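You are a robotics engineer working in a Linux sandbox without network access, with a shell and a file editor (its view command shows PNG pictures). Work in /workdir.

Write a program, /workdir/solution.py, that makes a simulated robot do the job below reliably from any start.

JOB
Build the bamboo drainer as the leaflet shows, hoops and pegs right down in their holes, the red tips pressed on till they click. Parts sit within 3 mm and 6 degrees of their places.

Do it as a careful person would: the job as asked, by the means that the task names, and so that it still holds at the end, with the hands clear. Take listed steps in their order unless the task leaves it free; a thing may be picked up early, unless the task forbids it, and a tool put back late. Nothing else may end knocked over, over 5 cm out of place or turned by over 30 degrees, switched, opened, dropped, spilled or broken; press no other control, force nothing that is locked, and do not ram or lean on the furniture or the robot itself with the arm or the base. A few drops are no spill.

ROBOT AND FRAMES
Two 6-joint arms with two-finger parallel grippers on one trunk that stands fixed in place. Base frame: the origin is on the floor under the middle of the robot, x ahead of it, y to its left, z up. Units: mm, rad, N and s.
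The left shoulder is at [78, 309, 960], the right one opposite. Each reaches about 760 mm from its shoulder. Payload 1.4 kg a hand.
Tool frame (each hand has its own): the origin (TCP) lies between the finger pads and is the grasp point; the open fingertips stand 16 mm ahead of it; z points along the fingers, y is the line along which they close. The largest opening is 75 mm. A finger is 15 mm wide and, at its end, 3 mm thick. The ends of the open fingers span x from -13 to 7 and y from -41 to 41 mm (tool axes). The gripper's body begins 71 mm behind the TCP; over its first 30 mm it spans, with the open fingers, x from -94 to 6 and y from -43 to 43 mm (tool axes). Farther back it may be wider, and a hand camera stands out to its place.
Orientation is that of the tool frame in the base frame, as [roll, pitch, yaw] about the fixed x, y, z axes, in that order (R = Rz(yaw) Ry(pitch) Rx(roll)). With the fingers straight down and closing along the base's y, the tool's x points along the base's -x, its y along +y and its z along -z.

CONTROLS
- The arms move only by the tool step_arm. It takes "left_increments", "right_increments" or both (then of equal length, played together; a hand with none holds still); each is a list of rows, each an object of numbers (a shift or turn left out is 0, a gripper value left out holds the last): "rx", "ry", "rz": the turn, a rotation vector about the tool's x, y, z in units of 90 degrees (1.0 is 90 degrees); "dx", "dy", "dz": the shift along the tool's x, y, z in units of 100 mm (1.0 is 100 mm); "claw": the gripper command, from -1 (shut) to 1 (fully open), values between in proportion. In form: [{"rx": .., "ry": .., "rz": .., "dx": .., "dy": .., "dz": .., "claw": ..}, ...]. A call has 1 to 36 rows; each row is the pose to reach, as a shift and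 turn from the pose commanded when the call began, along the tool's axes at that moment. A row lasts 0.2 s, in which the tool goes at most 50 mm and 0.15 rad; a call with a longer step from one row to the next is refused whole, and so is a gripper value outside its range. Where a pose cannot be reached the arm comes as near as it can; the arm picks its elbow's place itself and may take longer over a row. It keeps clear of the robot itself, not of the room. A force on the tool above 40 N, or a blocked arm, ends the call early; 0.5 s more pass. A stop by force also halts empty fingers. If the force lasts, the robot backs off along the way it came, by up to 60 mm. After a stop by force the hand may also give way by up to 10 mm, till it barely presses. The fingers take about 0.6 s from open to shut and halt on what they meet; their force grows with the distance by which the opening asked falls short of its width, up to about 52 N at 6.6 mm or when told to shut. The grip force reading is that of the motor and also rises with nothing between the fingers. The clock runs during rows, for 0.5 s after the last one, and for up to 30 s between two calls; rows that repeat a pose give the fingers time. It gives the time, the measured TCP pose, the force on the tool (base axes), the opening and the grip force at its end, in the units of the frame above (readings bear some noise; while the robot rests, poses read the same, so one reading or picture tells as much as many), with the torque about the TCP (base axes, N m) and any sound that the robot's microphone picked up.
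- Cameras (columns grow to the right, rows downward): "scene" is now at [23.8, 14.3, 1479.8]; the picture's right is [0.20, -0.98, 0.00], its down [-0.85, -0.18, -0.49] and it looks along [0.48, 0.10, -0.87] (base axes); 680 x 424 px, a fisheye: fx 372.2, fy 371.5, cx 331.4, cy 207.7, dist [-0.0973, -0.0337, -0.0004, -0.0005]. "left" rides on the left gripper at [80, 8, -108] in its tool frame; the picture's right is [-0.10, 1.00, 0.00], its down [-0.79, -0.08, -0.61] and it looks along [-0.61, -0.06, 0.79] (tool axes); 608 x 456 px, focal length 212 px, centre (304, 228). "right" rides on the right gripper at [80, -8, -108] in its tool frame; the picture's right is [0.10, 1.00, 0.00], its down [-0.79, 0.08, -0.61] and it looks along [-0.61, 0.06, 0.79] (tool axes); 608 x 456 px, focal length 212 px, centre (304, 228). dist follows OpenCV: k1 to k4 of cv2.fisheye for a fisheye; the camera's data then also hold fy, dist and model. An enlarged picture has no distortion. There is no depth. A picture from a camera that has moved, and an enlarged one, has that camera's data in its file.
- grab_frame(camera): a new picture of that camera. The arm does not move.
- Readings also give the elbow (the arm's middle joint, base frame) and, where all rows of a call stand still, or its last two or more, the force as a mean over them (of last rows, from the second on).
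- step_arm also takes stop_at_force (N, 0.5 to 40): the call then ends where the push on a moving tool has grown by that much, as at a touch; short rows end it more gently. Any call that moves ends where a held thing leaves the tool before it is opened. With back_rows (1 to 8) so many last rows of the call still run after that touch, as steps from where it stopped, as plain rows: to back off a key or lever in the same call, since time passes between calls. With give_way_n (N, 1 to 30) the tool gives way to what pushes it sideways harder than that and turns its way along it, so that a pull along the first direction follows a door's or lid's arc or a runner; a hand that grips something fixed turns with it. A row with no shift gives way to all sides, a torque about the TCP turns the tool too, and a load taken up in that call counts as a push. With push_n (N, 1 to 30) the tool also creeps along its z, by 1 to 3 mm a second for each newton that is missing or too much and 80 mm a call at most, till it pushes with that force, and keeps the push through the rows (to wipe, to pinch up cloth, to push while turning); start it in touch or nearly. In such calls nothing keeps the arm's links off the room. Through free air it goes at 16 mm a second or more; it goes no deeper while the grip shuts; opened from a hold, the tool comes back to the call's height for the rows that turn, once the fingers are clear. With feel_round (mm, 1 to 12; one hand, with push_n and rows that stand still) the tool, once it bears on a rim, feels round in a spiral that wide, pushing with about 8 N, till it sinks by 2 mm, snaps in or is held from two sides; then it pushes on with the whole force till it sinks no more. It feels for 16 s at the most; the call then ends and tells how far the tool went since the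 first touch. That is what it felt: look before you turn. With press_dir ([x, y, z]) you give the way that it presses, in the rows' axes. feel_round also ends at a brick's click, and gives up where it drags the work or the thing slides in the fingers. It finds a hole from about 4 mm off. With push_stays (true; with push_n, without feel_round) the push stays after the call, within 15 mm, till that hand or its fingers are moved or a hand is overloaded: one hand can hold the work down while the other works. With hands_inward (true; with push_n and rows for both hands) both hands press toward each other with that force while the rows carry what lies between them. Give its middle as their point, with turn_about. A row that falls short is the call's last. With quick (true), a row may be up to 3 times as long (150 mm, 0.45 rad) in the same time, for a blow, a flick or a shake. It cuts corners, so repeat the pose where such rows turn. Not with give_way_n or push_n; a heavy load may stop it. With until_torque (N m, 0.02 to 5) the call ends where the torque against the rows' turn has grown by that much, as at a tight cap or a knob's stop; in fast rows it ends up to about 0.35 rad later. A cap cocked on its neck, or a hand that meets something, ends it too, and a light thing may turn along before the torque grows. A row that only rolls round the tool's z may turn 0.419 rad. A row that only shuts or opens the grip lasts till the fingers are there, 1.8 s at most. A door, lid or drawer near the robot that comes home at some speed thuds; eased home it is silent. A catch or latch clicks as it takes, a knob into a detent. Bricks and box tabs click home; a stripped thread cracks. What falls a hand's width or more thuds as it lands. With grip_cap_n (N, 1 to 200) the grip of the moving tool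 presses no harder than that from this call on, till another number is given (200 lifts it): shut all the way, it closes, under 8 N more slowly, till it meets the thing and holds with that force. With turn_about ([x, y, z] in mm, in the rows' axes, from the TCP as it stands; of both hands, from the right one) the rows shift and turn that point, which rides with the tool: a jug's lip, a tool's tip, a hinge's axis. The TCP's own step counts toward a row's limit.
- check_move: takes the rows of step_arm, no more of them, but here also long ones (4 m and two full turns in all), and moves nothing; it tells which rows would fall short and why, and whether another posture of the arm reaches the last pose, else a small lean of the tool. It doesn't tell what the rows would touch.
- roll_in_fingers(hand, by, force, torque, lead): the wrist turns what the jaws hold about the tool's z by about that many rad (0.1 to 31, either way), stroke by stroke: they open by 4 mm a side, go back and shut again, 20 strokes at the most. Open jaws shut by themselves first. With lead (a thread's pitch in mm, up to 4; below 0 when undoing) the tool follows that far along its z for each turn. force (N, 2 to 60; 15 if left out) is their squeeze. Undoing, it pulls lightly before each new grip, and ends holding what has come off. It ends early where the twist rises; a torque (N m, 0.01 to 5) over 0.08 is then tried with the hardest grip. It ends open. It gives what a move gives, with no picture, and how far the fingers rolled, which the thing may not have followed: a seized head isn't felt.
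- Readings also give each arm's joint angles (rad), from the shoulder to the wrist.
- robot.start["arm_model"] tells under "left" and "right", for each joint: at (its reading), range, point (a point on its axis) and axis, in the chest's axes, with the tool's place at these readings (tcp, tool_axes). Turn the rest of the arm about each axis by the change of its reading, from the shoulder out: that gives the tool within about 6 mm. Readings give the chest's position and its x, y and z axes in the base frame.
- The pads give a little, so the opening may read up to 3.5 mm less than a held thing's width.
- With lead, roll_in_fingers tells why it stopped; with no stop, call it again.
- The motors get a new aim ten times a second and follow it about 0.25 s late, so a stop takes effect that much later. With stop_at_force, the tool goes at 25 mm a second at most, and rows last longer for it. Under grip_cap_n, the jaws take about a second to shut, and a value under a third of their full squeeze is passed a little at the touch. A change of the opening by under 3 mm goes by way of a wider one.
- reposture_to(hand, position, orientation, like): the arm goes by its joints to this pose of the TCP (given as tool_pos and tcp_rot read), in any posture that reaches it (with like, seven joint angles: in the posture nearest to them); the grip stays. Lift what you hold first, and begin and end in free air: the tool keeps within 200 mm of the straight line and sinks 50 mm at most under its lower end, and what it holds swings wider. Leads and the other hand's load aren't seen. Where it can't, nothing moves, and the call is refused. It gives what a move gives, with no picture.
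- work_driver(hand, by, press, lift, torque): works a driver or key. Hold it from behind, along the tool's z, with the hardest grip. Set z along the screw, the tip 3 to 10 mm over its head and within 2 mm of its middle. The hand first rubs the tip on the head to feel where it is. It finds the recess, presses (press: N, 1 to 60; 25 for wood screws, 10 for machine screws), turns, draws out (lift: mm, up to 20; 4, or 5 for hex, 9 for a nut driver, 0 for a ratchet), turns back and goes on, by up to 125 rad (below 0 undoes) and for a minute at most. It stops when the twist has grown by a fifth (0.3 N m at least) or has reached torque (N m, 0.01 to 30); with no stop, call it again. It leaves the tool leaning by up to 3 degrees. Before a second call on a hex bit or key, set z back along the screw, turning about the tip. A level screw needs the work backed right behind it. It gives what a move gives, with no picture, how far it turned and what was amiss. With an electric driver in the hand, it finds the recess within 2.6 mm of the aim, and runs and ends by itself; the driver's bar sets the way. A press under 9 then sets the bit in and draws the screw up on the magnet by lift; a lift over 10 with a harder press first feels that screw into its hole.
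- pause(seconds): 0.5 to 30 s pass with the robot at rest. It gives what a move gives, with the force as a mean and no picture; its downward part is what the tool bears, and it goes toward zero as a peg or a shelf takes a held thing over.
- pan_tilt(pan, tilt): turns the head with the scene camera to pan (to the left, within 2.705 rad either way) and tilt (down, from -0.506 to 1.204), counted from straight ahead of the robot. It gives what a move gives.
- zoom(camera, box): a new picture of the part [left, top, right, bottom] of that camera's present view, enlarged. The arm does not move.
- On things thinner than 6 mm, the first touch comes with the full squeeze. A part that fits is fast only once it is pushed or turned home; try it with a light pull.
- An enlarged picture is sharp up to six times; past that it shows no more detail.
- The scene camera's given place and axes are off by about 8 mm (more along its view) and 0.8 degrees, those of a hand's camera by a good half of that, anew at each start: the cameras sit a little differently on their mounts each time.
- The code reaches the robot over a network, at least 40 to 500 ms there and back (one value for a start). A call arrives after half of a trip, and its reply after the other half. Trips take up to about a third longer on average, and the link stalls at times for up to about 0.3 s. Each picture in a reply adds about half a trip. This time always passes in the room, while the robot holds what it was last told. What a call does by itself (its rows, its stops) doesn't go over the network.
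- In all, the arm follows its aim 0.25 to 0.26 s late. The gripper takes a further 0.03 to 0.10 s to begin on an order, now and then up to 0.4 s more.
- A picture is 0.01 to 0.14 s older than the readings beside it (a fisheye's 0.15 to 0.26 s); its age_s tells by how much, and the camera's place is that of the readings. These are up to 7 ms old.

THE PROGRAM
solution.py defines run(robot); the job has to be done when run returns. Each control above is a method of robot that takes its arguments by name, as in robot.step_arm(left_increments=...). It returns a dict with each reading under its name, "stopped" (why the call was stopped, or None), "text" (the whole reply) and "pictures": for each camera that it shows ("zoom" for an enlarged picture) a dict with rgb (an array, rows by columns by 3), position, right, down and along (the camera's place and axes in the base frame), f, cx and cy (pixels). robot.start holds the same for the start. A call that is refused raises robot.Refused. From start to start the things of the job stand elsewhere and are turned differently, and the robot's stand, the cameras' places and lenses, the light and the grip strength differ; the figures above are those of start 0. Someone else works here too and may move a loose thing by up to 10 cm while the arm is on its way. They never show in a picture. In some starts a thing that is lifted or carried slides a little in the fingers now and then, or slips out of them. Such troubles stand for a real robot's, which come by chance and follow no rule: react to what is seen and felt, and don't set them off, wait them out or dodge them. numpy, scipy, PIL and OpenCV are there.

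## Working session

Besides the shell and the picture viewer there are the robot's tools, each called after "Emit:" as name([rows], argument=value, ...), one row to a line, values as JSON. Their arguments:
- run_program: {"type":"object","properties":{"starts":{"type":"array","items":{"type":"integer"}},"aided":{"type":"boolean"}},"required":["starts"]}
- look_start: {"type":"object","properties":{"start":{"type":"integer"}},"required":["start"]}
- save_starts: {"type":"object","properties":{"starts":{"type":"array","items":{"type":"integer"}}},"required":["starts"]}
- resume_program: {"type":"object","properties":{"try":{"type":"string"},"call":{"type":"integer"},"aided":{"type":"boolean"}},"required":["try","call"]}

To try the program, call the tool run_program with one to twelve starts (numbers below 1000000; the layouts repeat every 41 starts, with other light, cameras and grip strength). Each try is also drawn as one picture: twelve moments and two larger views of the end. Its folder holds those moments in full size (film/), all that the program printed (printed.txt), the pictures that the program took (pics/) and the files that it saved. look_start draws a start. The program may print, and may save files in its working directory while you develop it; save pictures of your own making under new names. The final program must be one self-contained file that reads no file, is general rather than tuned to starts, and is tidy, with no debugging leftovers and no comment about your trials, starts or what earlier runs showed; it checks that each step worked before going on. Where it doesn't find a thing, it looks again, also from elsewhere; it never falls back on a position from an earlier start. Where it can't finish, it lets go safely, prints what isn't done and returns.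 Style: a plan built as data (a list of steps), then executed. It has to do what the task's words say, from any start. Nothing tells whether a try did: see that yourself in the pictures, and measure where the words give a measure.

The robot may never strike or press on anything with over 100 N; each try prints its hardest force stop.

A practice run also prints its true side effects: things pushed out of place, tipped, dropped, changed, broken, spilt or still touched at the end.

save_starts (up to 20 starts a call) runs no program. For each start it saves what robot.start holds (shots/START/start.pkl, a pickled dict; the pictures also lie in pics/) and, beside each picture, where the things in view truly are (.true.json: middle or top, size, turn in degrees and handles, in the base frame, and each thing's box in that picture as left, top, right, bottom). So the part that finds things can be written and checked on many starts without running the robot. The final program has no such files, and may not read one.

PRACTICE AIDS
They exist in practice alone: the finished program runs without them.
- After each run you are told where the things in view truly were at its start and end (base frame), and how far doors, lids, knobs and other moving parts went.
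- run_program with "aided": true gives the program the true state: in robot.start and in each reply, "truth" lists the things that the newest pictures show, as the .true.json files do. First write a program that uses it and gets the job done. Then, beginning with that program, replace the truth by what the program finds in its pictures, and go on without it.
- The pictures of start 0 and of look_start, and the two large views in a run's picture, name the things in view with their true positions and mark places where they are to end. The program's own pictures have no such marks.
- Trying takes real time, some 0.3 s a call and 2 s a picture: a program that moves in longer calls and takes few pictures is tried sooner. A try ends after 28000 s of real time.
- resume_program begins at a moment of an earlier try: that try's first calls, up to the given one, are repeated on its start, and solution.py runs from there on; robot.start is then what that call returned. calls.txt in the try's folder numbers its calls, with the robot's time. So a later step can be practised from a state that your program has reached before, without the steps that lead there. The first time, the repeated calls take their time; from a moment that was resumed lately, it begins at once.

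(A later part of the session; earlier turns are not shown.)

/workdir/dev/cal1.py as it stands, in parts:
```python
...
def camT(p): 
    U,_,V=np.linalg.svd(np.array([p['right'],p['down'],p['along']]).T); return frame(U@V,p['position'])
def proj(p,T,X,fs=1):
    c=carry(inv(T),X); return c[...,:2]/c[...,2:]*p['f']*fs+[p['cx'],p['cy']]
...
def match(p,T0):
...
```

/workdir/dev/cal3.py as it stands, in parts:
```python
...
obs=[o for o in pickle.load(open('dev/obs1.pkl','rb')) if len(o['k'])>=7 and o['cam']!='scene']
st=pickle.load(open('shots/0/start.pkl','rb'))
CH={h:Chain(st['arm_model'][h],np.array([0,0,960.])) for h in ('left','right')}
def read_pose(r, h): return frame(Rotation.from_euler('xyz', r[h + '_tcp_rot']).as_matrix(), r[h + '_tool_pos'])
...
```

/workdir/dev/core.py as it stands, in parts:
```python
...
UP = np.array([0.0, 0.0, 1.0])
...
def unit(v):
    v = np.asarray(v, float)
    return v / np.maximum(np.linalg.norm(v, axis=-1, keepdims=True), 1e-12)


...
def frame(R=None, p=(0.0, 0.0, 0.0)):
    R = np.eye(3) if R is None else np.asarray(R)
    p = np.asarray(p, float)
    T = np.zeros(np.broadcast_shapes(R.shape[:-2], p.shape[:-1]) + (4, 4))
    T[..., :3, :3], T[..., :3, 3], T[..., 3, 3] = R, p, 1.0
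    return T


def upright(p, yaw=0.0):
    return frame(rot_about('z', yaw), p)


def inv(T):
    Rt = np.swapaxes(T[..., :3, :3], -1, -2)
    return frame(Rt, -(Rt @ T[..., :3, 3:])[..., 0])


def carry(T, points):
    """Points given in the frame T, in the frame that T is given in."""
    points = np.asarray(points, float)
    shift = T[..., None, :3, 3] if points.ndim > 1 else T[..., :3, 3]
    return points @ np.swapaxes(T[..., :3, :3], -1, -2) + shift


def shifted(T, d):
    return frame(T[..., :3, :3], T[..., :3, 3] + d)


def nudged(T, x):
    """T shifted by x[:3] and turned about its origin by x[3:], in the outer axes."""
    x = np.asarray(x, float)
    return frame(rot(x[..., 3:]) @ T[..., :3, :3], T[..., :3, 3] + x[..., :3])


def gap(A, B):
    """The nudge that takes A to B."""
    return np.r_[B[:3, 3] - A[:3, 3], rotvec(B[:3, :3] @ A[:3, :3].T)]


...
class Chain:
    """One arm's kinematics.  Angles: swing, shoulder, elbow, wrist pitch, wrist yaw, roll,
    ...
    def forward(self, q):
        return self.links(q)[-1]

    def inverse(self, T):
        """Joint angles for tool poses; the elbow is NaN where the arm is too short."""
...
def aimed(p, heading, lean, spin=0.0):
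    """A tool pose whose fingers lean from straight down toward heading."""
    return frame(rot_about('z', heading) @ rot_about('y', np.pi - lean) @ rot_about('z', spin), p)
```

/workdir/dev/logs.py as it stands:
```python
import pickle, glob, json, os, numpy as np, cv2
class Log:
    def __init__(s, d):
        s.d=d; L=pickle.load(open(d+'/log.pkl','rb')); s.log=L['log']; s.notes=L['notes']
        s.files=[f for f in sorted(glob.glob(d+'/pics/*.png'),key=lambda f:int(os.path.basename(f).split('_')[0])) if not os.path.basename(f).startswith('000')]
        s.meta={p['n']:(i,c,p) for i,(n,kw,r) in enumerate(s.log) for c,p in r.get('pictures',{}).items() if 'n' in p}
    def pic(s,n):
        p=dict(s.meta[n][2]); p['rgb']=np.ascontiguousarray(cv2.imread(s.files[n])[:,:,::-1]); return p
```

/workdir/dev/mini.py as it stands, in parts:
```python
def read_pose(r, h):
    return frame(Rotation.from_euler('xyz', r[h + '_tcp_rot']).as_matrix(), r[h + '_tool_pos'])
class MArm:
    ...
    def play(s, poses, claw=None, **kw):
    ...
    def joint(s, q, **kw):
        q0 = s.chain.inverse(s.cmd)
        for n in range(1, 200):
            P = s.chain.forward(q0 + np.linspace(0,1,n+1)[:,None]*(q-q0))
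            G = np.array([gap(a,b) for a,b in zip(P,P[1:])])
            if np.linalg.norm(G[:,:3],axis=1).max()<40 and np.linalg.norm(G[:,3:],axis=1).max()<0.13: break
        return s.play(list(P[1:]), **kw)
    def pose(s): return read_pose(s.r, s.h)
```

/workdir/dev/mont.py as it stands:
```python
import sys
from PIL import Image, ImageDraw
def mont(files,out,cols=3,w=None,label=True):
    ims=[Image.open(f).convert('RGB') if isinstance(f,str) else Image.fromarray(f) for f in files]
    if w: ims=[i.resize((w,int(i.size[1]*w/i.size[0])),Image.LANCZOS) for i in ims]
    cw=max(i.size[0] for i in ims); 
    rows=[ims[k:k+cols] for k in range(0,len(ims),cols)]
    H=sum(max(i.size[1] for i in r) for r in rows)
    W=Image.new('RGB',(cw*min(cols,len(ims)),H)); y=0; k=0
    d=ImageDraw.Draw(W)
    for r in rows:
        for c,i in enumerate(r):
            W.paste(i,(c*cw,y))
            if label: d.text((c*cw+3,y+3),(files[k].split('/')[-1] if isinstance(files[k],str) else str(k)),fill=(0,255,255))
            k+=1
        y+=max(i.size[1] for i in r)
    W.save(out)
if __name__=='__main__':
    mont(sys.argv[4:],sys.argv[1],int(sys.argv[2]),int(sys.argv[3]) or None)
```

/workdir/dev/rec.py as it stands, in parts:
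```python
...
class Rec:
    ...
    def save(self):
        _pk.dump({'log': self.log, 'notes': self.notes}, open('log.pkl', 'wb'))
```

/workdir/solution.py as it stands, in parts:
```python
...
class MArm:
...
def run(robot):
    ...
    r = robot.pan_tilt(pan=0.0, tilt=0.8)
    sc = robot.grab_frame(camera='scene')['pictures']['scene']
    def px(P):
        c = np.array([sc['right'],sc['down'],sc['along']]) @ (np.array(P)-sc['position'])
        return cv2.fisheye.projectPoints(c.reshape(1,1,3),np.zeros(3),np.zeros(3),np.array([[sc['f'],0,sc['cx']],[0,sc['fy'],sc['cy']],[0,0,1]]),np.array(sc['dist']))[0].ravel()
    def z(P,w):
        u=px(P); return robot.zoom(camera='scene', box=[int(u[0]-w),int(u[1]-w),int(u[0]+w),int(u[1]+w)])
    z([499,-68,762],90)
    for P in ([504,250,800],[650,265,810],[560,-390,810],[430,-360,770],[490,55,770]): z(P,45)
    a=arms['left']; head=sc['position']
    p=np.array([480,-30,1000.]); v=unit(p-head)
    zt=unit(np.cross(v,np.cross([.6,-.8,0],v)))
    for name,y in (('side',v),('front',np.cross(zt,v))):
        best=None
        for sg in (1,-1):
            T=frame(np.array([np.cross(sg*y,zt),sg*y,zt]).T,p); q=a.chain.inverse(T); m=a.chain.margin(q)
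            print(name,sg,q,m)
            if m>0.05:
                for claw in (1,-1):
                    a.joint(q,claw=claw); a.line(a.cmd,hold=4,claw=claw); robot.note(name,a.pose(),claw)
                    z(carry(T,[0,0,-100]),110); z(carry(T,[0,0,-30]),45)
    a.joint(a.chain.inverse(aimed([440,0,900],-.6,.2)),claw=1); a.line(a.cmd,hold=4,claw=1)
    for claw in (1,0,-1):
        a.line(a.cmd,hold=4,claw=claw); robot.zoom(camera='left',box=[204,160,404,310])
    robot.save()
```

View /workdir/pics/m.png

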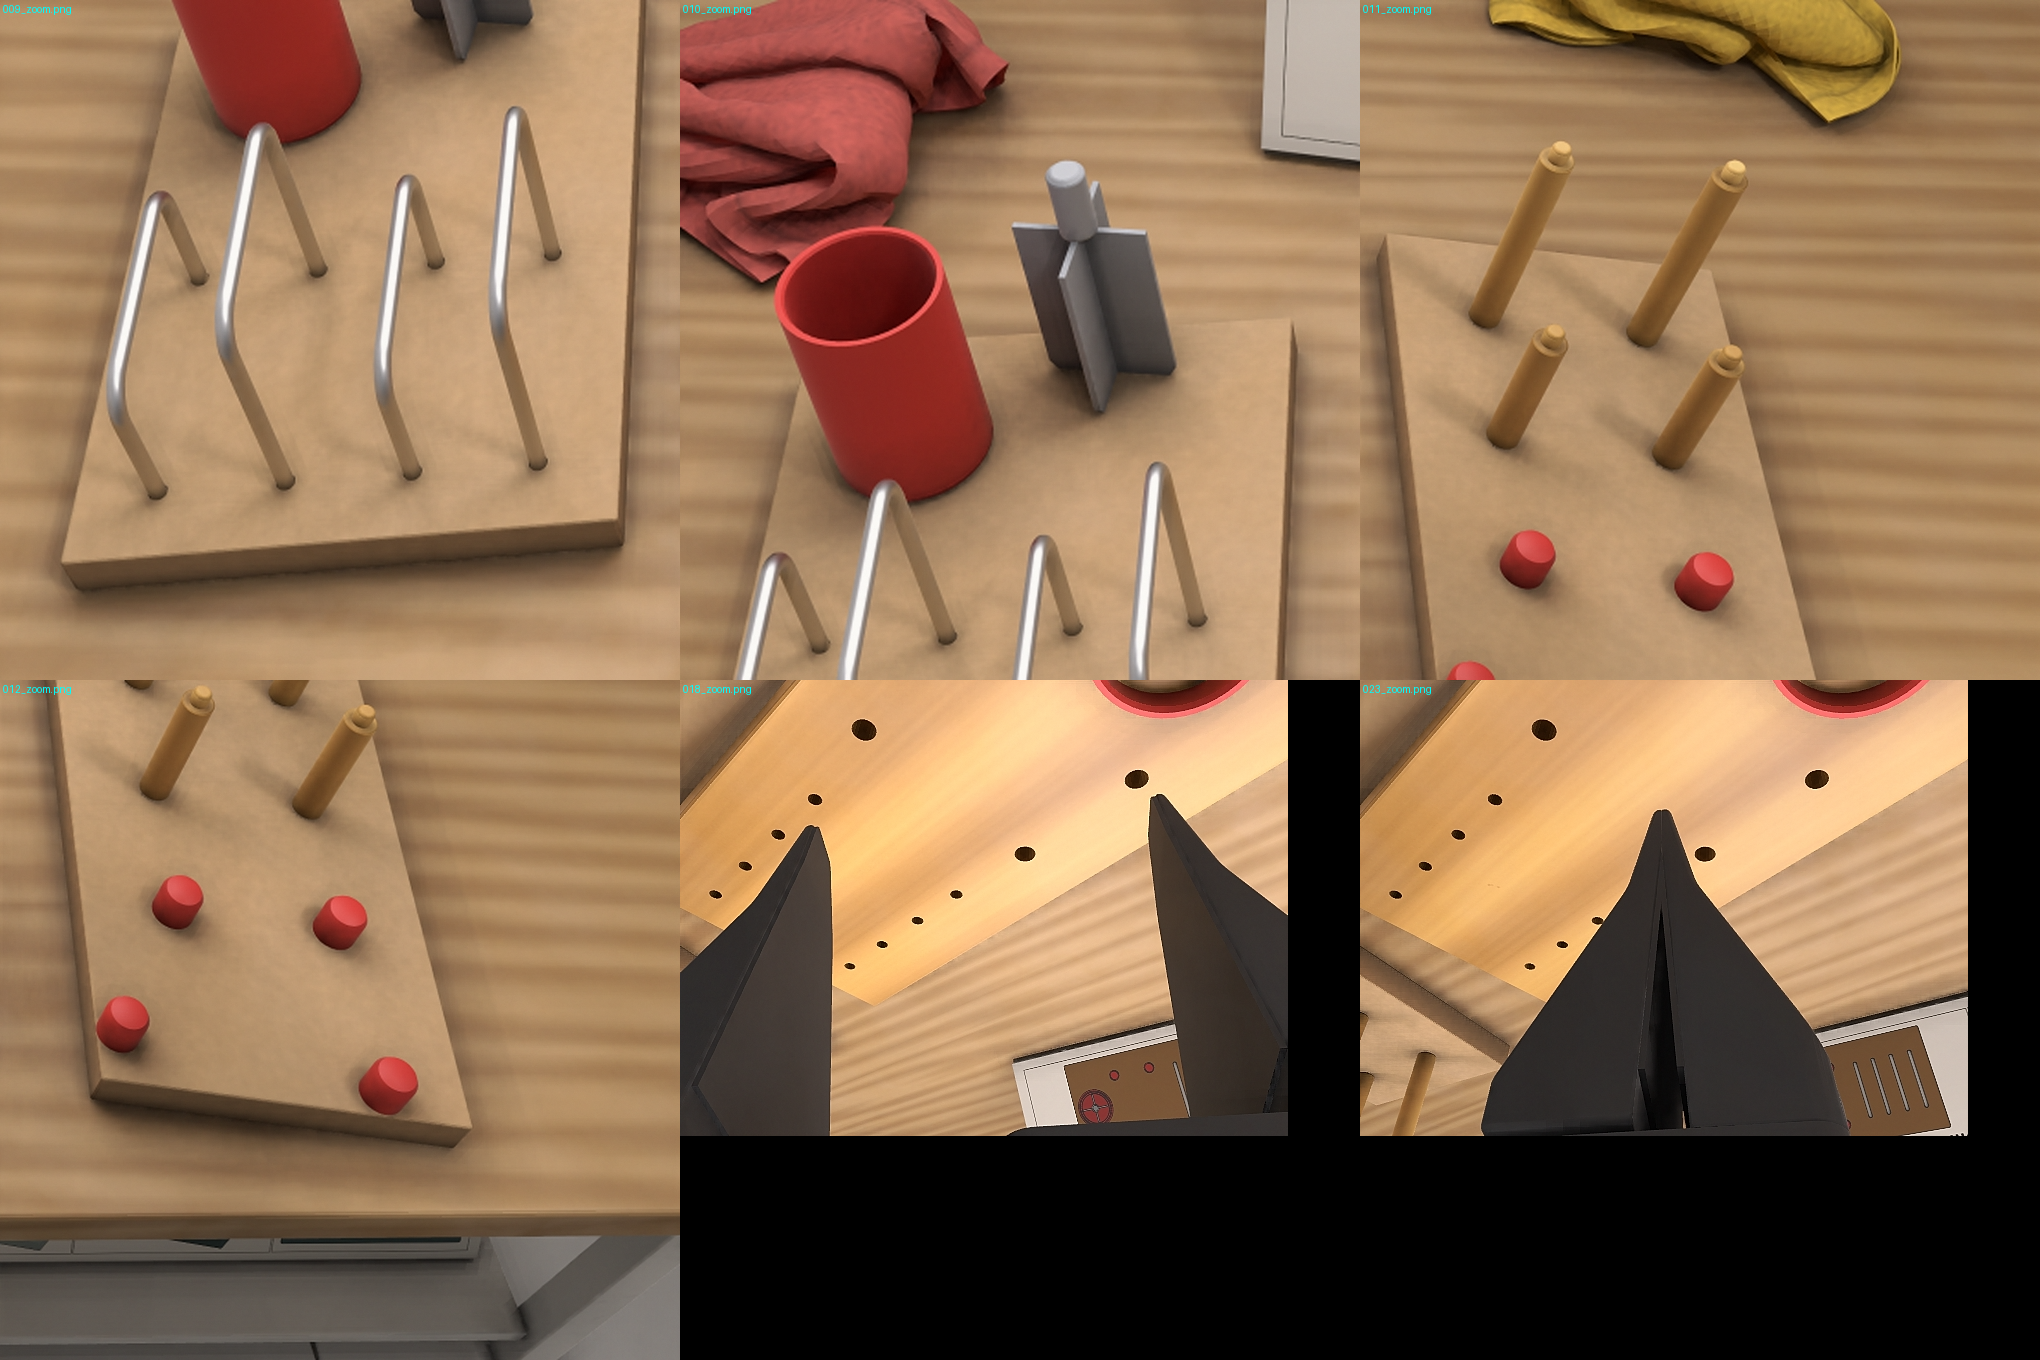

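```bash
cd /workdir && python3 - <<'EOF'
s=open('dev/exp_grip.py').read()
s=s.replace("    for P in ([504,250,800],[650,265,810],[560,-390,810],[430,-360,770],[490,55,770]): z(P,45)\n","")
s=s.replace("p=np.array([480,-30,1000.])","p=np.array([480,-130,1000.])").replace("[.6,-.8,0]","[0,-1,0]").replace("m>0.05","m>0.1")
s=s[:s.index("    a.joint(a.chain.inverse(aimed([440")]+"    robot.save()\n"
open('dev/exp_grip.py','w').write(s)
EOF
cat dev/core.py dev/rec.py dev/mini.py dev/exp_grip.py > solution.py
```

```text
(no output)
```

Emit:
run_program(starts=[0])

```text
start 0: the program ran to its end; ended at 25 s after 23 calls; force stops 0; side effects: none; picture: runs/008_start0/film.png
truly, at the start (base frame, mm): drainer base middle [499.0, -68.0, 758.0], turned 95.0 degrees; tall plate hoop middle [504.0, 266.0, 801.0], turned -85.0 degrees; tall plate hoop middle [511.0, 178.0, 801.0], turned -85.0 degrees; low plate hoop middle [500.0, 310.0, 783.0], turned -85.0 degrees; low plate hoop middle [507.0, 222.0, 783.0], turned -85.0 degrees; cutlery cup middle [636.0, 300.0, 805.0], turned -85.0 degrees; cup divider middle [674.0, 231.0, 815.0], turned 85.0 degrees; long cup peg middle [591.0, -359.0, 810.0], turned -99.0 degrees; long cup peg middle [581.0, -428.0, 810.0], turned -99.0 degrees; short cup peg middle [527.0, -349.0, 790.0], turned -99.0 degrees; short cup peg middle [517.0, -418.0, 790.0], turned -99.0 degrees; peg tip middle [463.0, -339.0, 770.0], turned 81.0 degrees; peg tip middle [452.0, -408.0, 770.0], turned 81.0 degrees; peg tip middle [405.0, -299.0, 770.0], turned -86.0 degrees; peg tip middle [377.0, -402.0, 770.0], turned 131.0 degrees; peg packing middle [502.0, -381.0, 750.0], turned -99.0 degrees
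truly, at the end (base frame, mm): drainer base middle [499.0, -68.0, 758.0], turned 95.0 degrees; tall plate hoop middle [511.0, 178.0, 801.0], turned -85.0 degrees; low plate hoop middle [500.0, 310.0, 783.0], turned -85.0 degrees; low plate hoop middle [507.0, 222.0, 783.0], turned -85.0 degrees; cutlery cup middle [636.0, 300.0, 805.0], turned -85.0 degrees; cup divider middle [674.0, 231.0, 815.0], turned 85.0 degrees; long cup peg middle [591.0, -359.0, 810.0], turned -99.0 degrees; long cup peg middle [581.0, -428.0, 810.0], turned -99.0 degrees; short cup peg middle [527.0, -349.0, 790.0], turned -99.0 degrees; short cup peg middle [517.0, -418.0, 790.0], turned -99.0 degrees; peg tip middle [463.0, -339.0, 770.0], turned 81.0 degrees; peg tip middle [452.0, -408.0, 770.0], turned 81.0 degrees; peg tip middle [405.0, -299.0, 770.0], turned -86.0 degrees; peg tip middle [377.0, -402.0, 770.0], turned 131.0 degrees; peg packing middle [502.0, -381.0, 750.0], turned -99.0 degrees; leaflet middle [874.0, -30.0, 873.0], turned -100.0 degrees
side 1 [-0.51254327  1.05263656 -0.34975627 -2.64458677 -1.16122829 -1.18495066] 0.37465804042939643
side -1 [-0.57920214  0.99316973  0.04516652 -2.93199787 -1.09851917  2.00973955] 0.04975045403332201
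front 1 [-0.55945455  0.83725053  0.05286485 -2.79657091 -1.11720639  0.42464497] 0.3101154179658998
front -1 [-0.53025681  1.19094043 -0.36133014 -2.75711968 -1.14467368 -2.74021404] -0.680724039409561
```

```bash
cd /workdir && cat > dev/gripgrid.py <<'EOF'
import sys; sys.path.insert(0,'dev')
from cal1 import *; from mont import mont
L=Log('runs/008_start0')
Tb=upright([499,-68,762],np.radians(95.3)); p=L.pic(1); m=match(p,inv(Tb)@camT(p)); C=Tb@m[0]
st=pickle.load(open('shots/0/start.pkl','rb')); ch=Chain(st['arm_model']['left'],np.array([0,0,960.]))
out=[]
for k,(i,name,T,claw) in enumerate(L.notes):
    T=ch.forward(ch.inverse(T)+np.radians([ 0.66,0.55,1.02,1.76,-2.54,0.84]))
    for j in (0,1):
        if (claw,j)==(-1,0) and name=='side': continue
        if (claw,j)==(-1,1) and name=='side': continue
        p=L.pic(2+2*k+j); im=(255*(p['rgb']/255.)**.6).astype(np.uint8)
        stp=20 if j==0 else 10
        for a in range(-120,121,stp):
            for zz in range(-280,41,stp):
                P=[a,0,zz] if name=='side' else [0,a,zz]
                u=proj(p,C,carry(T,P)); cv2.circle(im,tuple(int(x) for x in u),1,(0,255,0) if a and zz else (255,0,0),-1)
                if (zz==0 or a==0) and (a+zz)%(2*stp)==0: cv2.putText(im,str(a+zz),tuple(int(x) for x in u),0,.4,(0,0,255))
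        out.append(im)
mont(out,'pics/m.png',3)
EOF
python3 dev/gripgrid.py 2>/dev/null
```

```text
(no output)
```

View /workdir/pics/m.png

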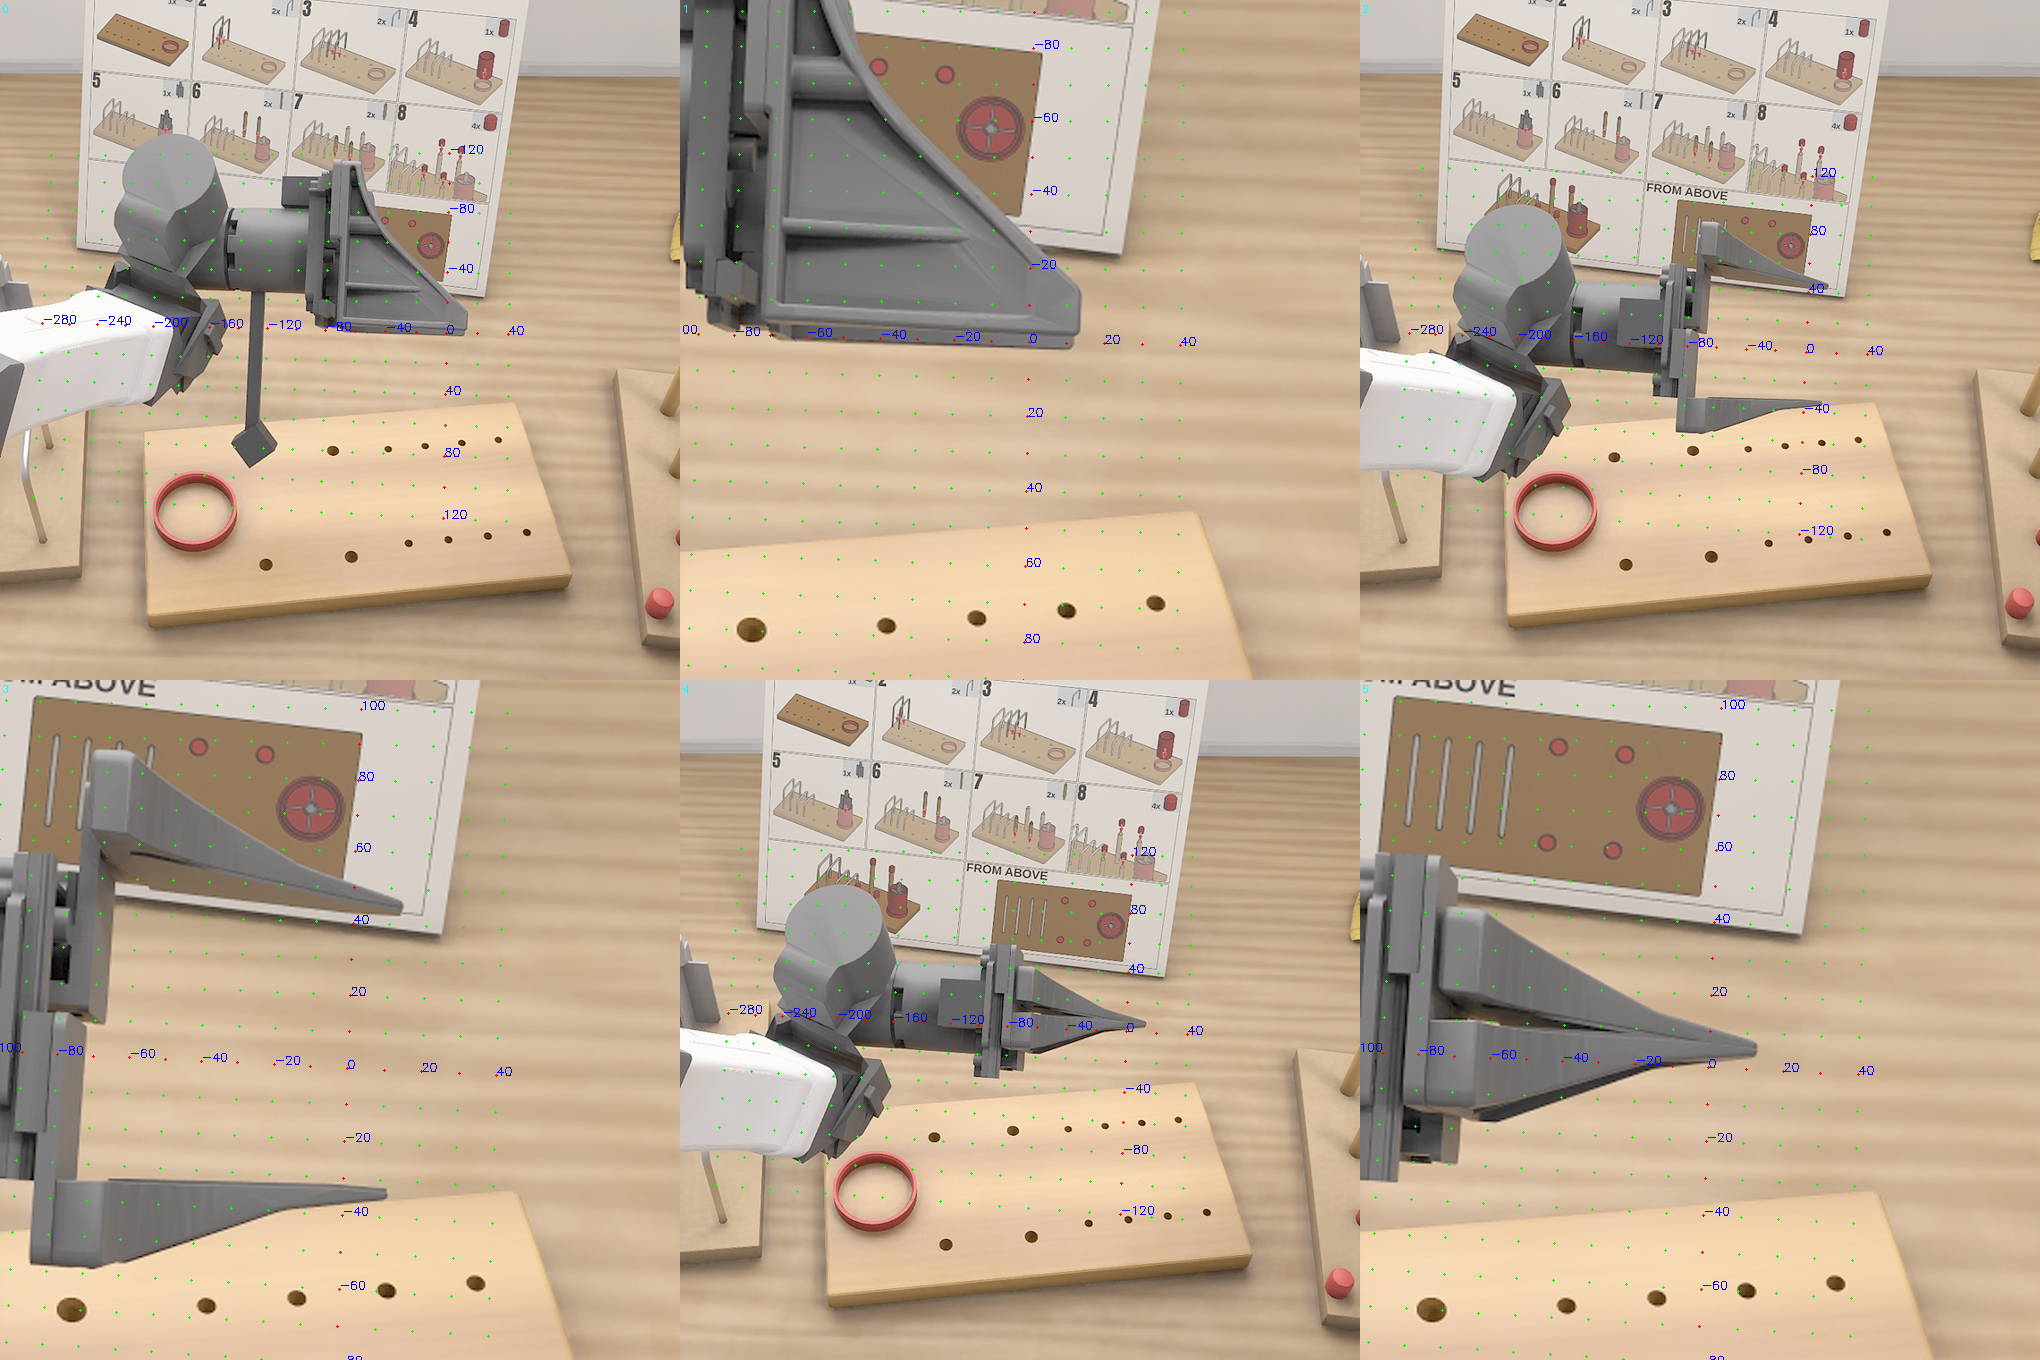

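```bash
cd /workdir
cat > dev/solids.py <<'EOF'


# ---------------------------------------------------------------- solids

def span(low, high, start, pace):
    """The stretch of t over which start + t * pace lies between low and high."""
    pace = np.where(np.abs(pace) < 1e-9, 1e-9, pace)
    a, b = (low - start) / pace, (high - start) / pace
    return np.minimum(a, b), np.maximum(a, b)


def spaced(length, step):
    count = max(1, int(round(length / step)))
    return (np.arange(count) + 0.5) / count


class Rod:
    """A round rod or tube from a to b; rims names the ends ('a', 'b') that show an edge."""

    def __init__(self, a, b, radius, bore=0.0, rims='', radius_b=None):
        a, b = np.asarray(a, float), np.asarray(b, float)
        z = unit(b - a)
        x = unit(np.cross([0.3, 0.9, 0.1], z))
        self.T = frame(np.array([x, np.cross(z, x), z]).T, a)
        self.length, self.bore, self.rims = np.linalg.norm(b - a), bore, rims
        self.radii = (radius, radius if radius_b is None else radius_b)
        self.middle, self.reach = (a + b) / 2, np.hypot(self.length / 2, max(self.radii))

    def distance(self, p):
        out = np.hypot(p[..., 0], p[..., 1])
        out = np.maximum(out - max(self.radii), self.bore - out if self.bore else -np.inf)
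        along = np.abs(p[..., 2] - self.length / 2) - self.length / 2
        return np.hypot(np.maximum(out, 0), np.maximum(along, 0)) + np.minimum(np.maximum(out, along), 0)

    def hides(self, eye, p, skin):
        d = p - eye

        def within(radius):
            a, b = (d[:, :2] ** 2).sum(1) + 1e-12, d[:, :2] @ eye[:2]
            root = np.sqrt(np.maximum(b * b - a * (eye[:2] @ eye[:2] - radius ** 2), 0))
            return (-b - root) / a, (-b + root) / a

        first, last = span(skin, self.length - skin, eye[2], d[:, 2])
        enter, leave = within(min(self.radii) - skin)
        first, last = np.maximum(np.maximum(first, enter), 0), np.minimum(np.minimum(last, leave), 1)
        if not self.bore:
            return first < last
        enter, leave = within(self.bore + skin)
        return (first < last) & ((first < enter) | (last > leave))

    def edges(self, eye, step):
        """Points and tangents of its outline and rims as seen from the eye."""
        points, tangents = [], []
        t = spaced(self.length, step)
        radius = self.radii[0] + t * (self.radii[1] - self.radii[0])
        slope = (self.radii[1] - self.radii[0]) / self.length
        away = np.hypot(eye[0], eye[1])
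        for side in (-1, 1):
            cosine = np.clip((self.radii[0] + slope * eye[2]) / max(away, 1e-6), -1, 1)
            if abs(cosine) < 0.95 and self.length > 0.1:
                angle = np.arctan2(eye[1], eye[0]) + side * np.arccos(cosine)
                out = np.array([np.cos(angle), np.sin(angle), 0.0])
                points.append(radius[:, None] * out + np.outer(t * self.length, UP))
                tangents.append(np.tile(unit(UP + slope * out), (len(t), 1)))
        for end in self.rims:
            for r in [self.radii[end == 'b']] + [self.bore] * (self.bore > 0):
                angle = 2 * np.pi * spaced(max(2 * np.pi * r, 12 * step), step)
                c, s = np.cos(angle), np.sin(angle)
                points.append(np.c_[r * c, r * s, np.full_like(c, self.length * (end == 'b'))])
                tangents.append(np.c_[-s, c, 0 * c])
        return np.vstack(points + [np.zeros((0, 3))]), np.vstack(tangents + [np.zeros((0, 3))])


class Block:
    """The convex hull of some corners; lines are the pairs of points between which it shows edges."""

    def __init__(self, corners, lines=()):
        corners = np.asarray(corners, float)
        self.T = np.eye(4)
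        self.faces = np.unique(ConvexHull(corners).equations.round(6), axis=0)
        self.lines = np.asarray(lines, float)
        self.middle = (corners.min(0) + corners.max(0)) / 2
        self.reach = np.linalg.norm(corners - self.middle, axis=1).max()

    def distance(self, p):
        return (p @ self.faces[:, :3].T + self.faces[:, 3]).max(-1)

    def hides(self, eye, p, skin):
        first, last = span(-1e7, -skin, self.faces[:, :3] @ eye + self.faces[:, 3], (p - eye) @ self.faces[:, :3].T)
        return np.maximum(first.max(1), 0) < np.minimum(last.min(1), 1)

    def edges(self, eye, step):
        points, tangents = [np.zeros((0, 3))], [np.zeros((0, 3))]
        for a, b in self.lines:
            t = spaced(np.linalg.norm(b - a), step)
            points.append(a + np.outer(t, b - a))
            tangents.append(np.tile(unit(b - a), (len(t), 1)))
        return np.vstack(points), np.vstack(tangents)


def box(xs, ys, zs, shown='top'):
    """A box; shown is 'top' for the edges of its top face, 'all' or None."""
    corners = np.array([[x, y, z] for x in xs for y in ys for z in zs], float)
    lines = [(a, b) for i, a in enumerate(corners) for b in corners[:i] if (a != b).sum() == 1
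             and (shown == 'all' or shown == 'top' and a[2] == b[2] == zs[1])]
    return Block(corners, lines)


class Body:
    """Solids that keep together, at a pose."""

    def __init__(self, solids, T):
        self.solids, self.T = solids, T

    def at(self, T):
        return Body(self.solids, T)

    def edges(self, eye, step):
        points, tangents = [], []
        for solid in self.solids:
            T = self.T @ solid.T
            p, t = solid.edges(carry(inv(T), eye), step)
            points.append(carry(T, p))
            tangents.append(t @ T[:3, :3].T)
        return np.vstack(points), np.vstack(tangents)


def hidden(bodies, eye, points, skin=0.15):
    """Which points the bodies hide from the eye."""
    out = np.zeros(len(points), bool)
    rays = unit(points - eye)
    for body in bodies:
        for solid in body.solids:
            middle = carry(body.T, solid.middle) - eye
            near = np.flatnonzero(~out & (middle @ middle - np.maximum(rays @ middle, 0) ** 2 < solid.reach ** 2))
            if len(near):
                back = inv(body.T @ solid.T)
                out[near] = solid.hides(carry(back, eye), carry(back, points[near]), skin)
    return out


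def clearance(bodies, points, radii=0.0, enough=30.0):
    """The least distance from balls at points[..., n, 3] to the bodies, up to enough."""
    flat = points.reshape(-1, 3)
    radii = np.broadcast_to(radii, points.shape[:-1]).ravel()
    best = np.full(len(flat), enough)
    for body in bodies:
        middles = carry(body.T, np.array([solid.middle for solid in body.solids]))
        centre = middles.mean(0)
        reach = max(np.linalg.norm(m - centre) + solid.reach for m, solid in zip(middles, body.solids))
        near = np.flatnonzero(((flat - centre) ** 2).sum(1) < (reach + enough + radii) ** 2)
        for solid in body.solids if len(near) else ():
            distance = solid.distance(carry(inv(body.T @ solid.T), flat[near])) - radii[near]
            best[near] = np.minimum(best[near], distance)
    return best.reshape(points.shape[:-1]).min(-1)
EOF
cat > dev/vision.py <<'EOF'


# ---------------------------------------------------------------- pictures

class View:
    """An enlarged picture and the pose of the camera that took it."""

    def __init__(self, picture, T=None):
        self.rgb = picture['rgb']
        self.f, self.centre = picture['f'], np.array([picture['cx'], picture['cy']])
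        self.size = np.array(self.rgb.shape[1::-1])
        self.T = told_pose(picture) if T is None else T
        r, g, b = np.moveaxis(np.log(cv2.GaussianBlur(self.rgb.astype(np.float32), (0, 0), 0.7) + 12.0), -1, 0)
        self.tones = np.dstack([(r + g + b) / 3, r - g, g - b])

    def project(self, points, T=None):
        c = carry(inv(self.T if T is None else T), points)
        return c[..., :2] / np.maximum(c[..., 2:], 1e-3) * self.f + self.centre

    def on_level(self, pixels, z, T=None):
        """Where the pixels' rays meet the level z."""
        T = self.T if T is None else T
        rays = np.c_[(pixels - self.centre) / self.f, np.ones(len(pixels))] @ T[:3, :3].T
        return T[:3, 3] + rays * (z - T[2, 3]) / np.minimum(rays[:, 2:], -1e-6)

    def inside(self, pixels, border=0):
        return ((pixels > border) & (pixels < self.size - border)).all(-1)

    def outline(self, bodies, others=(), step=None):
        """The bodies' edge points that show in the picture: points, pixels and picture normals."""
        eye = self.T[:3, 3]
        if step is None:
            step = 7.0 * np.linalg.norm(bodies[0].T[:3, 3] - eye) / self.f
        points, tangents = map(np.vstack, zip(*[body.edges(eye, step) for body in bodies]))
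        pixels = self.project(points)
        keep = self.inside(pixels, 5) & (np.abs((unit(points - eye) * tangents).sum(1)) < 0.985)
        keep[keep] = ~hidden(list(bodies) + list(others), eye, points[keep])
        points, pixels = points[keep], pixels[keep]
        along = unit(self.project(points + 0.05 * tangents[keep]) - pixels)
        return points, pixels, along[:, ::-1] * [1, -1]

    def crossings(self, pixels, normals, reach):
        """The edges that cross each normal within reach: offsets (px) and weights, n by k."""
        offsets = np.arange(-reach - 3, reach + 4, dtype=np.float32)
        line = pixels[:, None] + offsets[:, None] * normals[:, None] - 0.5
        tones = 0.0
        for aside in (-3.0, -1.5, 0.0, 1.5, 3.0):
            spot = (line + aside * normals[:, None, ::-1] * [1, -1]).astype(np.float32)
            tones = tones + cv2.remap(self.tones, spot, None, cv2.INTER_LINEAR, borderMode=cv2.BORDER_REPLICATE) / 5
        slope = np.linalg.norm(tones[:, 2:] - tones[:, :-2], axis=2) / 2
        before, here, after = slope[:, :-2], slope[:, 1:-1], slope[:, 2:]
        peak = (here > before) & (here >= after)
        weight = peak * here ** 2 / (here ** 2 + FAINT_EDGE ** 2)
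        place = offsets[2:-2] + 0.5 * (after - before) / np.maximum(2 * here - before - after, 1e-9) * peak
        best = np.argsort(-weight, axis=1)[:, :2 + reach // 4]
        return np.take_along_axis(place, best, 1), np.take_along_axis(weight, best, 1)

    def leverage(self, points, normals, pivot):
        """How far each edge point moves along its normal (px) for a nudge about the pivot."""
        c = carry(inv(self.T), points)
        pull = np.c_[normals, -(normals * c[:, :2]).sum(1) / c[:, 2]] * self.f / c[:, 2:] @ self.T[:3, :3].T
        return np.c_[pull, np.cross(points - pivot, pull)]


FAINT_EDGE = 0.015


def told_pose(picture):
    u, _, v = np.linalg.svd(np.array([picture['right'], picture['down'], picture['along']]).T)
    return frame(u @ v, picture['position'])


def doubt(shift, turn, axes=np.eye(3)):
    """The likely nudges of a pose, as columns: so many mm along and degrees about the axes."""
    B = np.zeros((6, 6))
    B[:3, :3], B[3:, 3:] = axes * np.broadcast_to(shift, 3), axes * np.radians(np.broadcast_to(turn, 3))
    return B


Fit = namedtuple('Fit', 'T support count spread')


def align(sights, T, likely, pivot=None, tries=150):
    """The pose near T at which some bodies' edges lie best on those in the pictures.

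    sights: (view, bodies, other bodies that may hide them), with the bodies placed for T.
    likely: the likely nudges about the pivot.  Gives the pose, the share of edge points that
    lie on an edge, their number, and the nudges that are still likely."""
    centre = frame(None, T[:3, 3] if pivot is None else pivot)
    state = np.zeros(likely.shape[1])
    chance = np.random.default_rng(0)
    for scale, count in ((1.0, tries), (0.25, tries // 5), (0.0, 0), (0.0, 0)):
        motion = nudged(centre, likely @ state) @ inv(centre)
        pivot = carry(motion, centre[:3, 3])
        found = []
        for view, bodies, others in sights:
            points, pixels, normals = view.outline([body.at(motion @ body.T) for body in bodies], others)
            if len(points):
                found.append((view, pixels, normals, view.leverage(points, normals, pivot) @ likely))
        if sum(len(f[1]) for f in found) < 8:
            return Fit(T, 0.0, 0, likely)
        J = np.vstack([f[3] for f in found])
        typical = np.percentile(np.linalg.norm(J, axis=1), 80) * scale
        reach = int(np.clip(3 * typical + 4, 4, 70))
        offsets, weights = map(np.vstack, zip(*[f[0].crossings(f[1], f[2], reach) for f in found]))
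        steps = np.vstack([0 * state, chance.normal(size=(count, len(state))) * scale * 1.2])
        rows = np.arange(len(J))
        for width in np.geomspace(max(typical / 3, 1.5), 1.0, 8):
            miss = offsets - (steps @ J.T)[..., None]
            merit = weights * np.exp(-0.5 * (miss / width) ** 2)
            choice = merit.argmax(2)
            merit = merit.max(2)
            firmness = merit / (EDGE_SCATTER * width) ** 2
            H = (firmness[:, None] * J.T) @ J + np.eye(len(state))
            rating = merit.sum(1) - 0.5 * EDGE_SCATTER ** 2 * ((state + steps) ** 2).sum(1)
            steps = np.linalg.solve(H, ((firmness * offsets[rows, choice]) @ J - state)[..., None])[..., 0]
            best = np.argsort(-rating)[:max(1, int(len(steps) * 0.7))]
            steps = steps[best]
        state = state + steps[0]
    motion = nudged(centre, likely @ state) @ inv(centre)
    return Fit(motion @ T, merit[best[0]].mean(), len(J), likely @ np.linalg.cholesky(np.linalg.inv(H[best[0]])))


EDGE_SCATTER = 1.0


def dark_spots(view):
    """The middles and areas (px) of small dark spots on bright wood."""
    red = view.rgb[:, :, 0].astype(np.float32)
    ground = cv2.morphologyEx(red, cv2.MORPH_CLOSE, np.ones((51, 51), np.uint8))
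    count, labels, stats, _ = cv2.connectedComponentsWithStats((red < 0.6 * ground).astype(np.uint8))
    spots = []
    for i, (x, y, w, h, area) in enumerate(stats):
        if area < 8 or max(w, h) > 50 or min(x, y) < 5 or x + w > view.size[0] - 5 or y + h > view.size[1] - 5:
            continue
        patch = np.s_[y - 5:y + h + 5, x - 5:x + w + 5]
        away = cv2.distanceTransform((labels[patch] != i).astype(np.uint8), cv2.DIST_L2, 3)
        around = view.rgb[patch][(away > 2.5) & (away <= 5)].astype(float)
        r, g, b = np.median(around, 0)
        if r > 1.15 * b and g > 0.55 * r and around[:, 0].std() < 0.1 * r:
            share = np.clip((1 - red[patch] / r) * 2 - 0.3, 0, 1) * (away <= 2.5)
            rows, columns = np.indices(share.shape)
            spots.append([(columns * share).sum() / share.sum() + x - 4.5,
                          (rows * share).sum() / share.sum() + y - 4.5, share.sum()])
    return np.array(spots).reshape(-1, 3)
EOF
cat > dev/head.py <<'EOF'
from collections import namedtuple

import cv2
import numpy as np
from scipy.optimize import least_squares
from scipy.spatial import ConvexHull
from scipy.spatial.transform import Rotation
EOF
sed -i '1,3d' dev/core.py
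cat > dev/lib.py <<'EOF'
import os
_d=os.path.dirname(os.path.abspath(__file__))
for _f in open(_d+'/order.txt').read().split():
    exec(compile(open(f'{_d}/{_f}.py').read(),f'{_d}/{_f}.py','exec'),globals())
np.set_printoptions(suppress=True,precision=2,linewidth=170)
EOF
echo "head core solids vision" > dev/order.txt
cat > dev/exp_close.py <<'EOF'

HOLES=np.array([[x,y,0] for x in (-140.9,-108.3,-75.7,-43.1) for y in (45.9,-45.9)]+[[4.85,53.05,0],[73.15,53.05,0],[4.85,-48.9,0],[73.15,-48.9,0]])
OFF={'left':np.radians([ 0.66,0.55,1.02,1.76,-2.54,0.84]),'right':np.radians([-1.16,0.32,0.23,2.86,0.62,0.18])}
def run(robot):
    robot = Rec(robot)
    arms = {h: MArm(robot, h) for h in ('left', 'right')}
    def park(a):
        sg = 1 if a.h == 'left' else -1
        a.joint(np.array([sg*0.55, -0.1, 0.0, -0.2, 0, 0]))
    for a in arms.values():
        a.line(shifted(a.cmd, [0,0,1010-a.cmd[2,3]])); park(a)
    r = robot.pan_tilt(pan=0.0, tilt=0.8)
    sc = robot.grab_frame(camera='scene')['pictures']['scene']
    def px(P):
        c = np.array([sc['right'],sc['down'],sc['along']]) @ (np.array(P)-sc['position'])
        return cv2.fisheye.projectPoints(c.reshape(1,1,3),np.zeros(3),np.zeros(3),np.array([[sc['f'],0,sc['cx']],[0,sc['fy'],sc['cy']],[0,0,1]]),np.array(sc['dist']))[0].ravel()
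    def z(P,w):
        u=px(np.array(P)+[5,15,0]); return robot.zoom(camera='scene', box=[int(u[0]-w),int(u[1]-w),int(u[0]+w),int(u[1]+w)])
    z([499,-68,762],90)
    def go(a,T,claw=None,n=3,lin=False):
        qd=a.chain.inverse(T)-OFF[a.h]; qc=qd.copy()
        if lin: a.line(a.chain.forward(qc),claw=claw,step=8)
        else: a.joint(qc,claw=claw)
        for i in range(n):
            e=qd-a.chain.inverse(a.pose()); qc=qc+e; a.play([a.chain.forward(qc)]*2)
        print(' err',gap(a.pose(),a.chain.forward(qd))[:3].round(1), a.r[a.h+'_force'], a.r[a.h+'_opening'], a.r[a.h+'_grasp_force'])
    def hz(a,P,w):
        p=robot.start['pictures'][a.h]; Tc=inv(read_pose(robot.start,a.h))@told_pose(p); c=carry(inv(Tc),P); u=c[:2]/c[2]*p['f']+[304,228]
        robot.zoom(camera=a.h,box=[int(u[0]-w),int(u[1]-w*.75),int(u[0]+w),int(u[1]+w*.75)])
    for h,P,head,lean,claw,L in (('left',[511,178,856],np.radians(5),.15,-.3,113),('right',[527,-349,822],0,.3,0,78),('right',[452,-408,777],0,.3,0,16)):
        a=arms[h]; T=aimed(P,head,lean); print(h,P)
        go(a,shifted(T,[0,0,150]),claw=claw,n=0); go(a,shifted(T,[0,0,30]),lin=True); hz(a,[0,0,50],120)
        go(a,T,lin=True); hz(a,[0,0,50],120)
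        a.line(a.cmd,claw=-1,hold=5); print(a.r['text'][:330]); hz(a,[0,0,50],120)
        go(a,shifted(T,[0,0,40]),lin=True,n=0); go(a,shifted(T,[0,0,140]),lin=True,n=0)
        F=[L*np.sin(lean),0,L*np.cos(lean)]
        hz(a,[0,0,50],120)
        B=aimed([470,-60,765+L+25],head+(-.4 if h=='left' else .4),lean); go(a,shifted(B,[0,0,100]),n=0); go(a,B,lin=True)
        hz(a,[0,0,50],200); hz(a,np.array(F)*.7,70); hz(a,F,50); z(B[:3,3]-[0,0,L*.6],45)
        o=arms['right' if h=='left' else 'left']; sg=1 if h=='left' else -1
        go(o,aimed([400,-60-sg*130,950],sg*.9,.7),n=0,claw=1); go(o,aimed([410,-60-sg*120,850],sg*.9,.7),n=0,claw=1); robot.grab_frame(camera=o.h)
        Pt=carry(inv(o.chain.forward(o.chain.inverse(o.pose())+OFF[o.h])),B[:3,3]-[0,0,L*.8]); hz(o,Pt,70)
        go(o,aimed([400,-60-sg*130,950],sg*.9,.7),n=0); park(o)
        go(a,shifted(B,[0,0,100]),lin=True,n=0)
        go(a,shifted(T,[0,0,140]),n=0); go(a,shifted(T,[0,0,25]),lin=True); go(a,shifted(T,[0,0,1]),lin=True); a.line(a.cmd,claw=claw,hold=4); hz(a,[0,0,50],120)
        go(a,shifted(T,[0,0,150]),lin=True,n=0); park(a)
    robot.save()
EOF
cat dev/head.py dev/core.py dev/solids.py dev/vision.py dev/rec.py dev/mini.py dev/exp_close.py > solution.py; python3 -c "import solution"
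```

```text
(no output)
```

Emit:
run_program(starts=[0])

```text
start 0: the program crashed; ended at 7 s after 7 calls; force stops 0; side effects: none; picture: runs/009_start0/film.png
truly, at the start (base frame, mm): drainer base middle [499.0, -68.0, 758.0], turned 95.0 degrees; tall plate hoop middle [504.0, 266.0, 801.0], turned -85.0 degrees; tall plate hoop middle [511.0, 178.0, 801.0], turned -85.0 degrees; low plate hoop middle [500.0, 310.0, 783.0], turned -85.0 degrees; low plate hoop middle [507.0, 222.0, 783.0], turned -85.0 degrees; cutlery cup middle [636.0, 300.0, 805.0], turned -85.0 degrees; cup divider middle [674.0, 231.0, 815.0], turned 85.0 degrees; long cup peg middle [591.0, -359.0, 810.0], turned -99.0 degrees; long cup peg middle [581.0, -428.0, 810.0], turned -99.0 degrees; short cup peg middle [527.0, -349.0, 790.0], turned -99.0 degrees; short cup peg middle [517.0, -418.0, 790.0], turned -99.0 degrees; peg tip middle [463.0, -339.0, 770.0], turned 81.0 degrees; peg tip middle [452.0, -408.0, 770.0], turned 81.0 degrees; peg tip middle [405.0, -299.0, 770.0], turned -86.0 degrees; peg tip middle [377.0, -402.0, 770.0], turned 131.0 degrees; peg packing middle [502.0, -381.0, 750.0], turned -99.0 degrees
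truly, at the end (base frame, mm): drainer base middle [499.0, -68.0, 758.0], turned 95.0 degrees; tall plate hoop middle [504.0, 266.0, 801.0], turned -85.0 degrees; tall plate hoop middle [511.0, 178.0, 801.0], turned -85.0 degrees; low plate hoop middle [500.0, 310.0, 783.0], turned -85.0 degrees; low plate hoop middle [507.0, 222.0, 783.0], turned -85.0 degrees; cutlery cup middle [636.0, 300.0, 805.0], turned -85.0 degrees; cup divider middle [674.0, 231.0, 815.0], turned 85.0 degrees; long cup peg middle [591.0, -359.0, 810.0], turned -99.0 degrees; long cup peg middle [581.0, -428.0, 810.0], turned -99.0 degrees; short cup peg middle [527.0, -349.0, 790.0], turned -99.0 degrees; short cup peg middle [517.0, -418.0, 790.0], turned -99.0 degrees; peg tip middle [463.0, -339.0, 770.0], turned 81.0 degrees; peg tip middle [452.0, -408.0, 770.0], turned 81.0 degrees; peg tip middle [405.0, -299.0, 770.0], turned -86.0 degrees; peg tip middle [377.0, -402.0, 770.0], turned 131.0 degrees; peg packing middle [502.0, -381.0, 750.0], turned -99.0 degrees
left [511, 178, 856]
  r = _umath_linalg.det(a, signature=signature)
Traceback (most recent call last):
  File "solution.py", line 530, in run
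    go(a,shifted(T,[0,0,150]),claw=claw,n=0); go(a,shifted(T,[0,0,30]),lin=True); hz(a,[0,0,50],120)
    ~~^^^^^^^^^^^^^^^^^^^^^^^^^^^^^^^^^^^^^^
  File "solution.py", line 521, in go
    else: a.joint(qc,claw=claw)
          ~~~~~~~^^^^^^^^^^^^^^
  File "solution.py", line 495, in joint
    G = np.array([gap(a,b) for a,b in zip(P,P[1:])])
                  ~~~^^^^^
  File "solution.py", line 67, in gap
    return np.r_[B[:3, 3] - A[:3, 3], rotvec(B[:3, :3] @ A[:3, :3].T)]
                                      ~~~~~~^^^^^^^^^^^^^^^^^^^^^^^^^
  File "solution.py", line 24, in rotvec
    return Rotation.from_matrix(R).as_rotvec()
           ~~~~~~~~~~~~~~~~~~~~^^^
  File "scipy/spatial/transform/_rotation.pyx", line 1159, in scipy.spatial.transform._rotation.Rotation.from_matrix
numpy.linalg.LinAlgError: SVD did not converge
```

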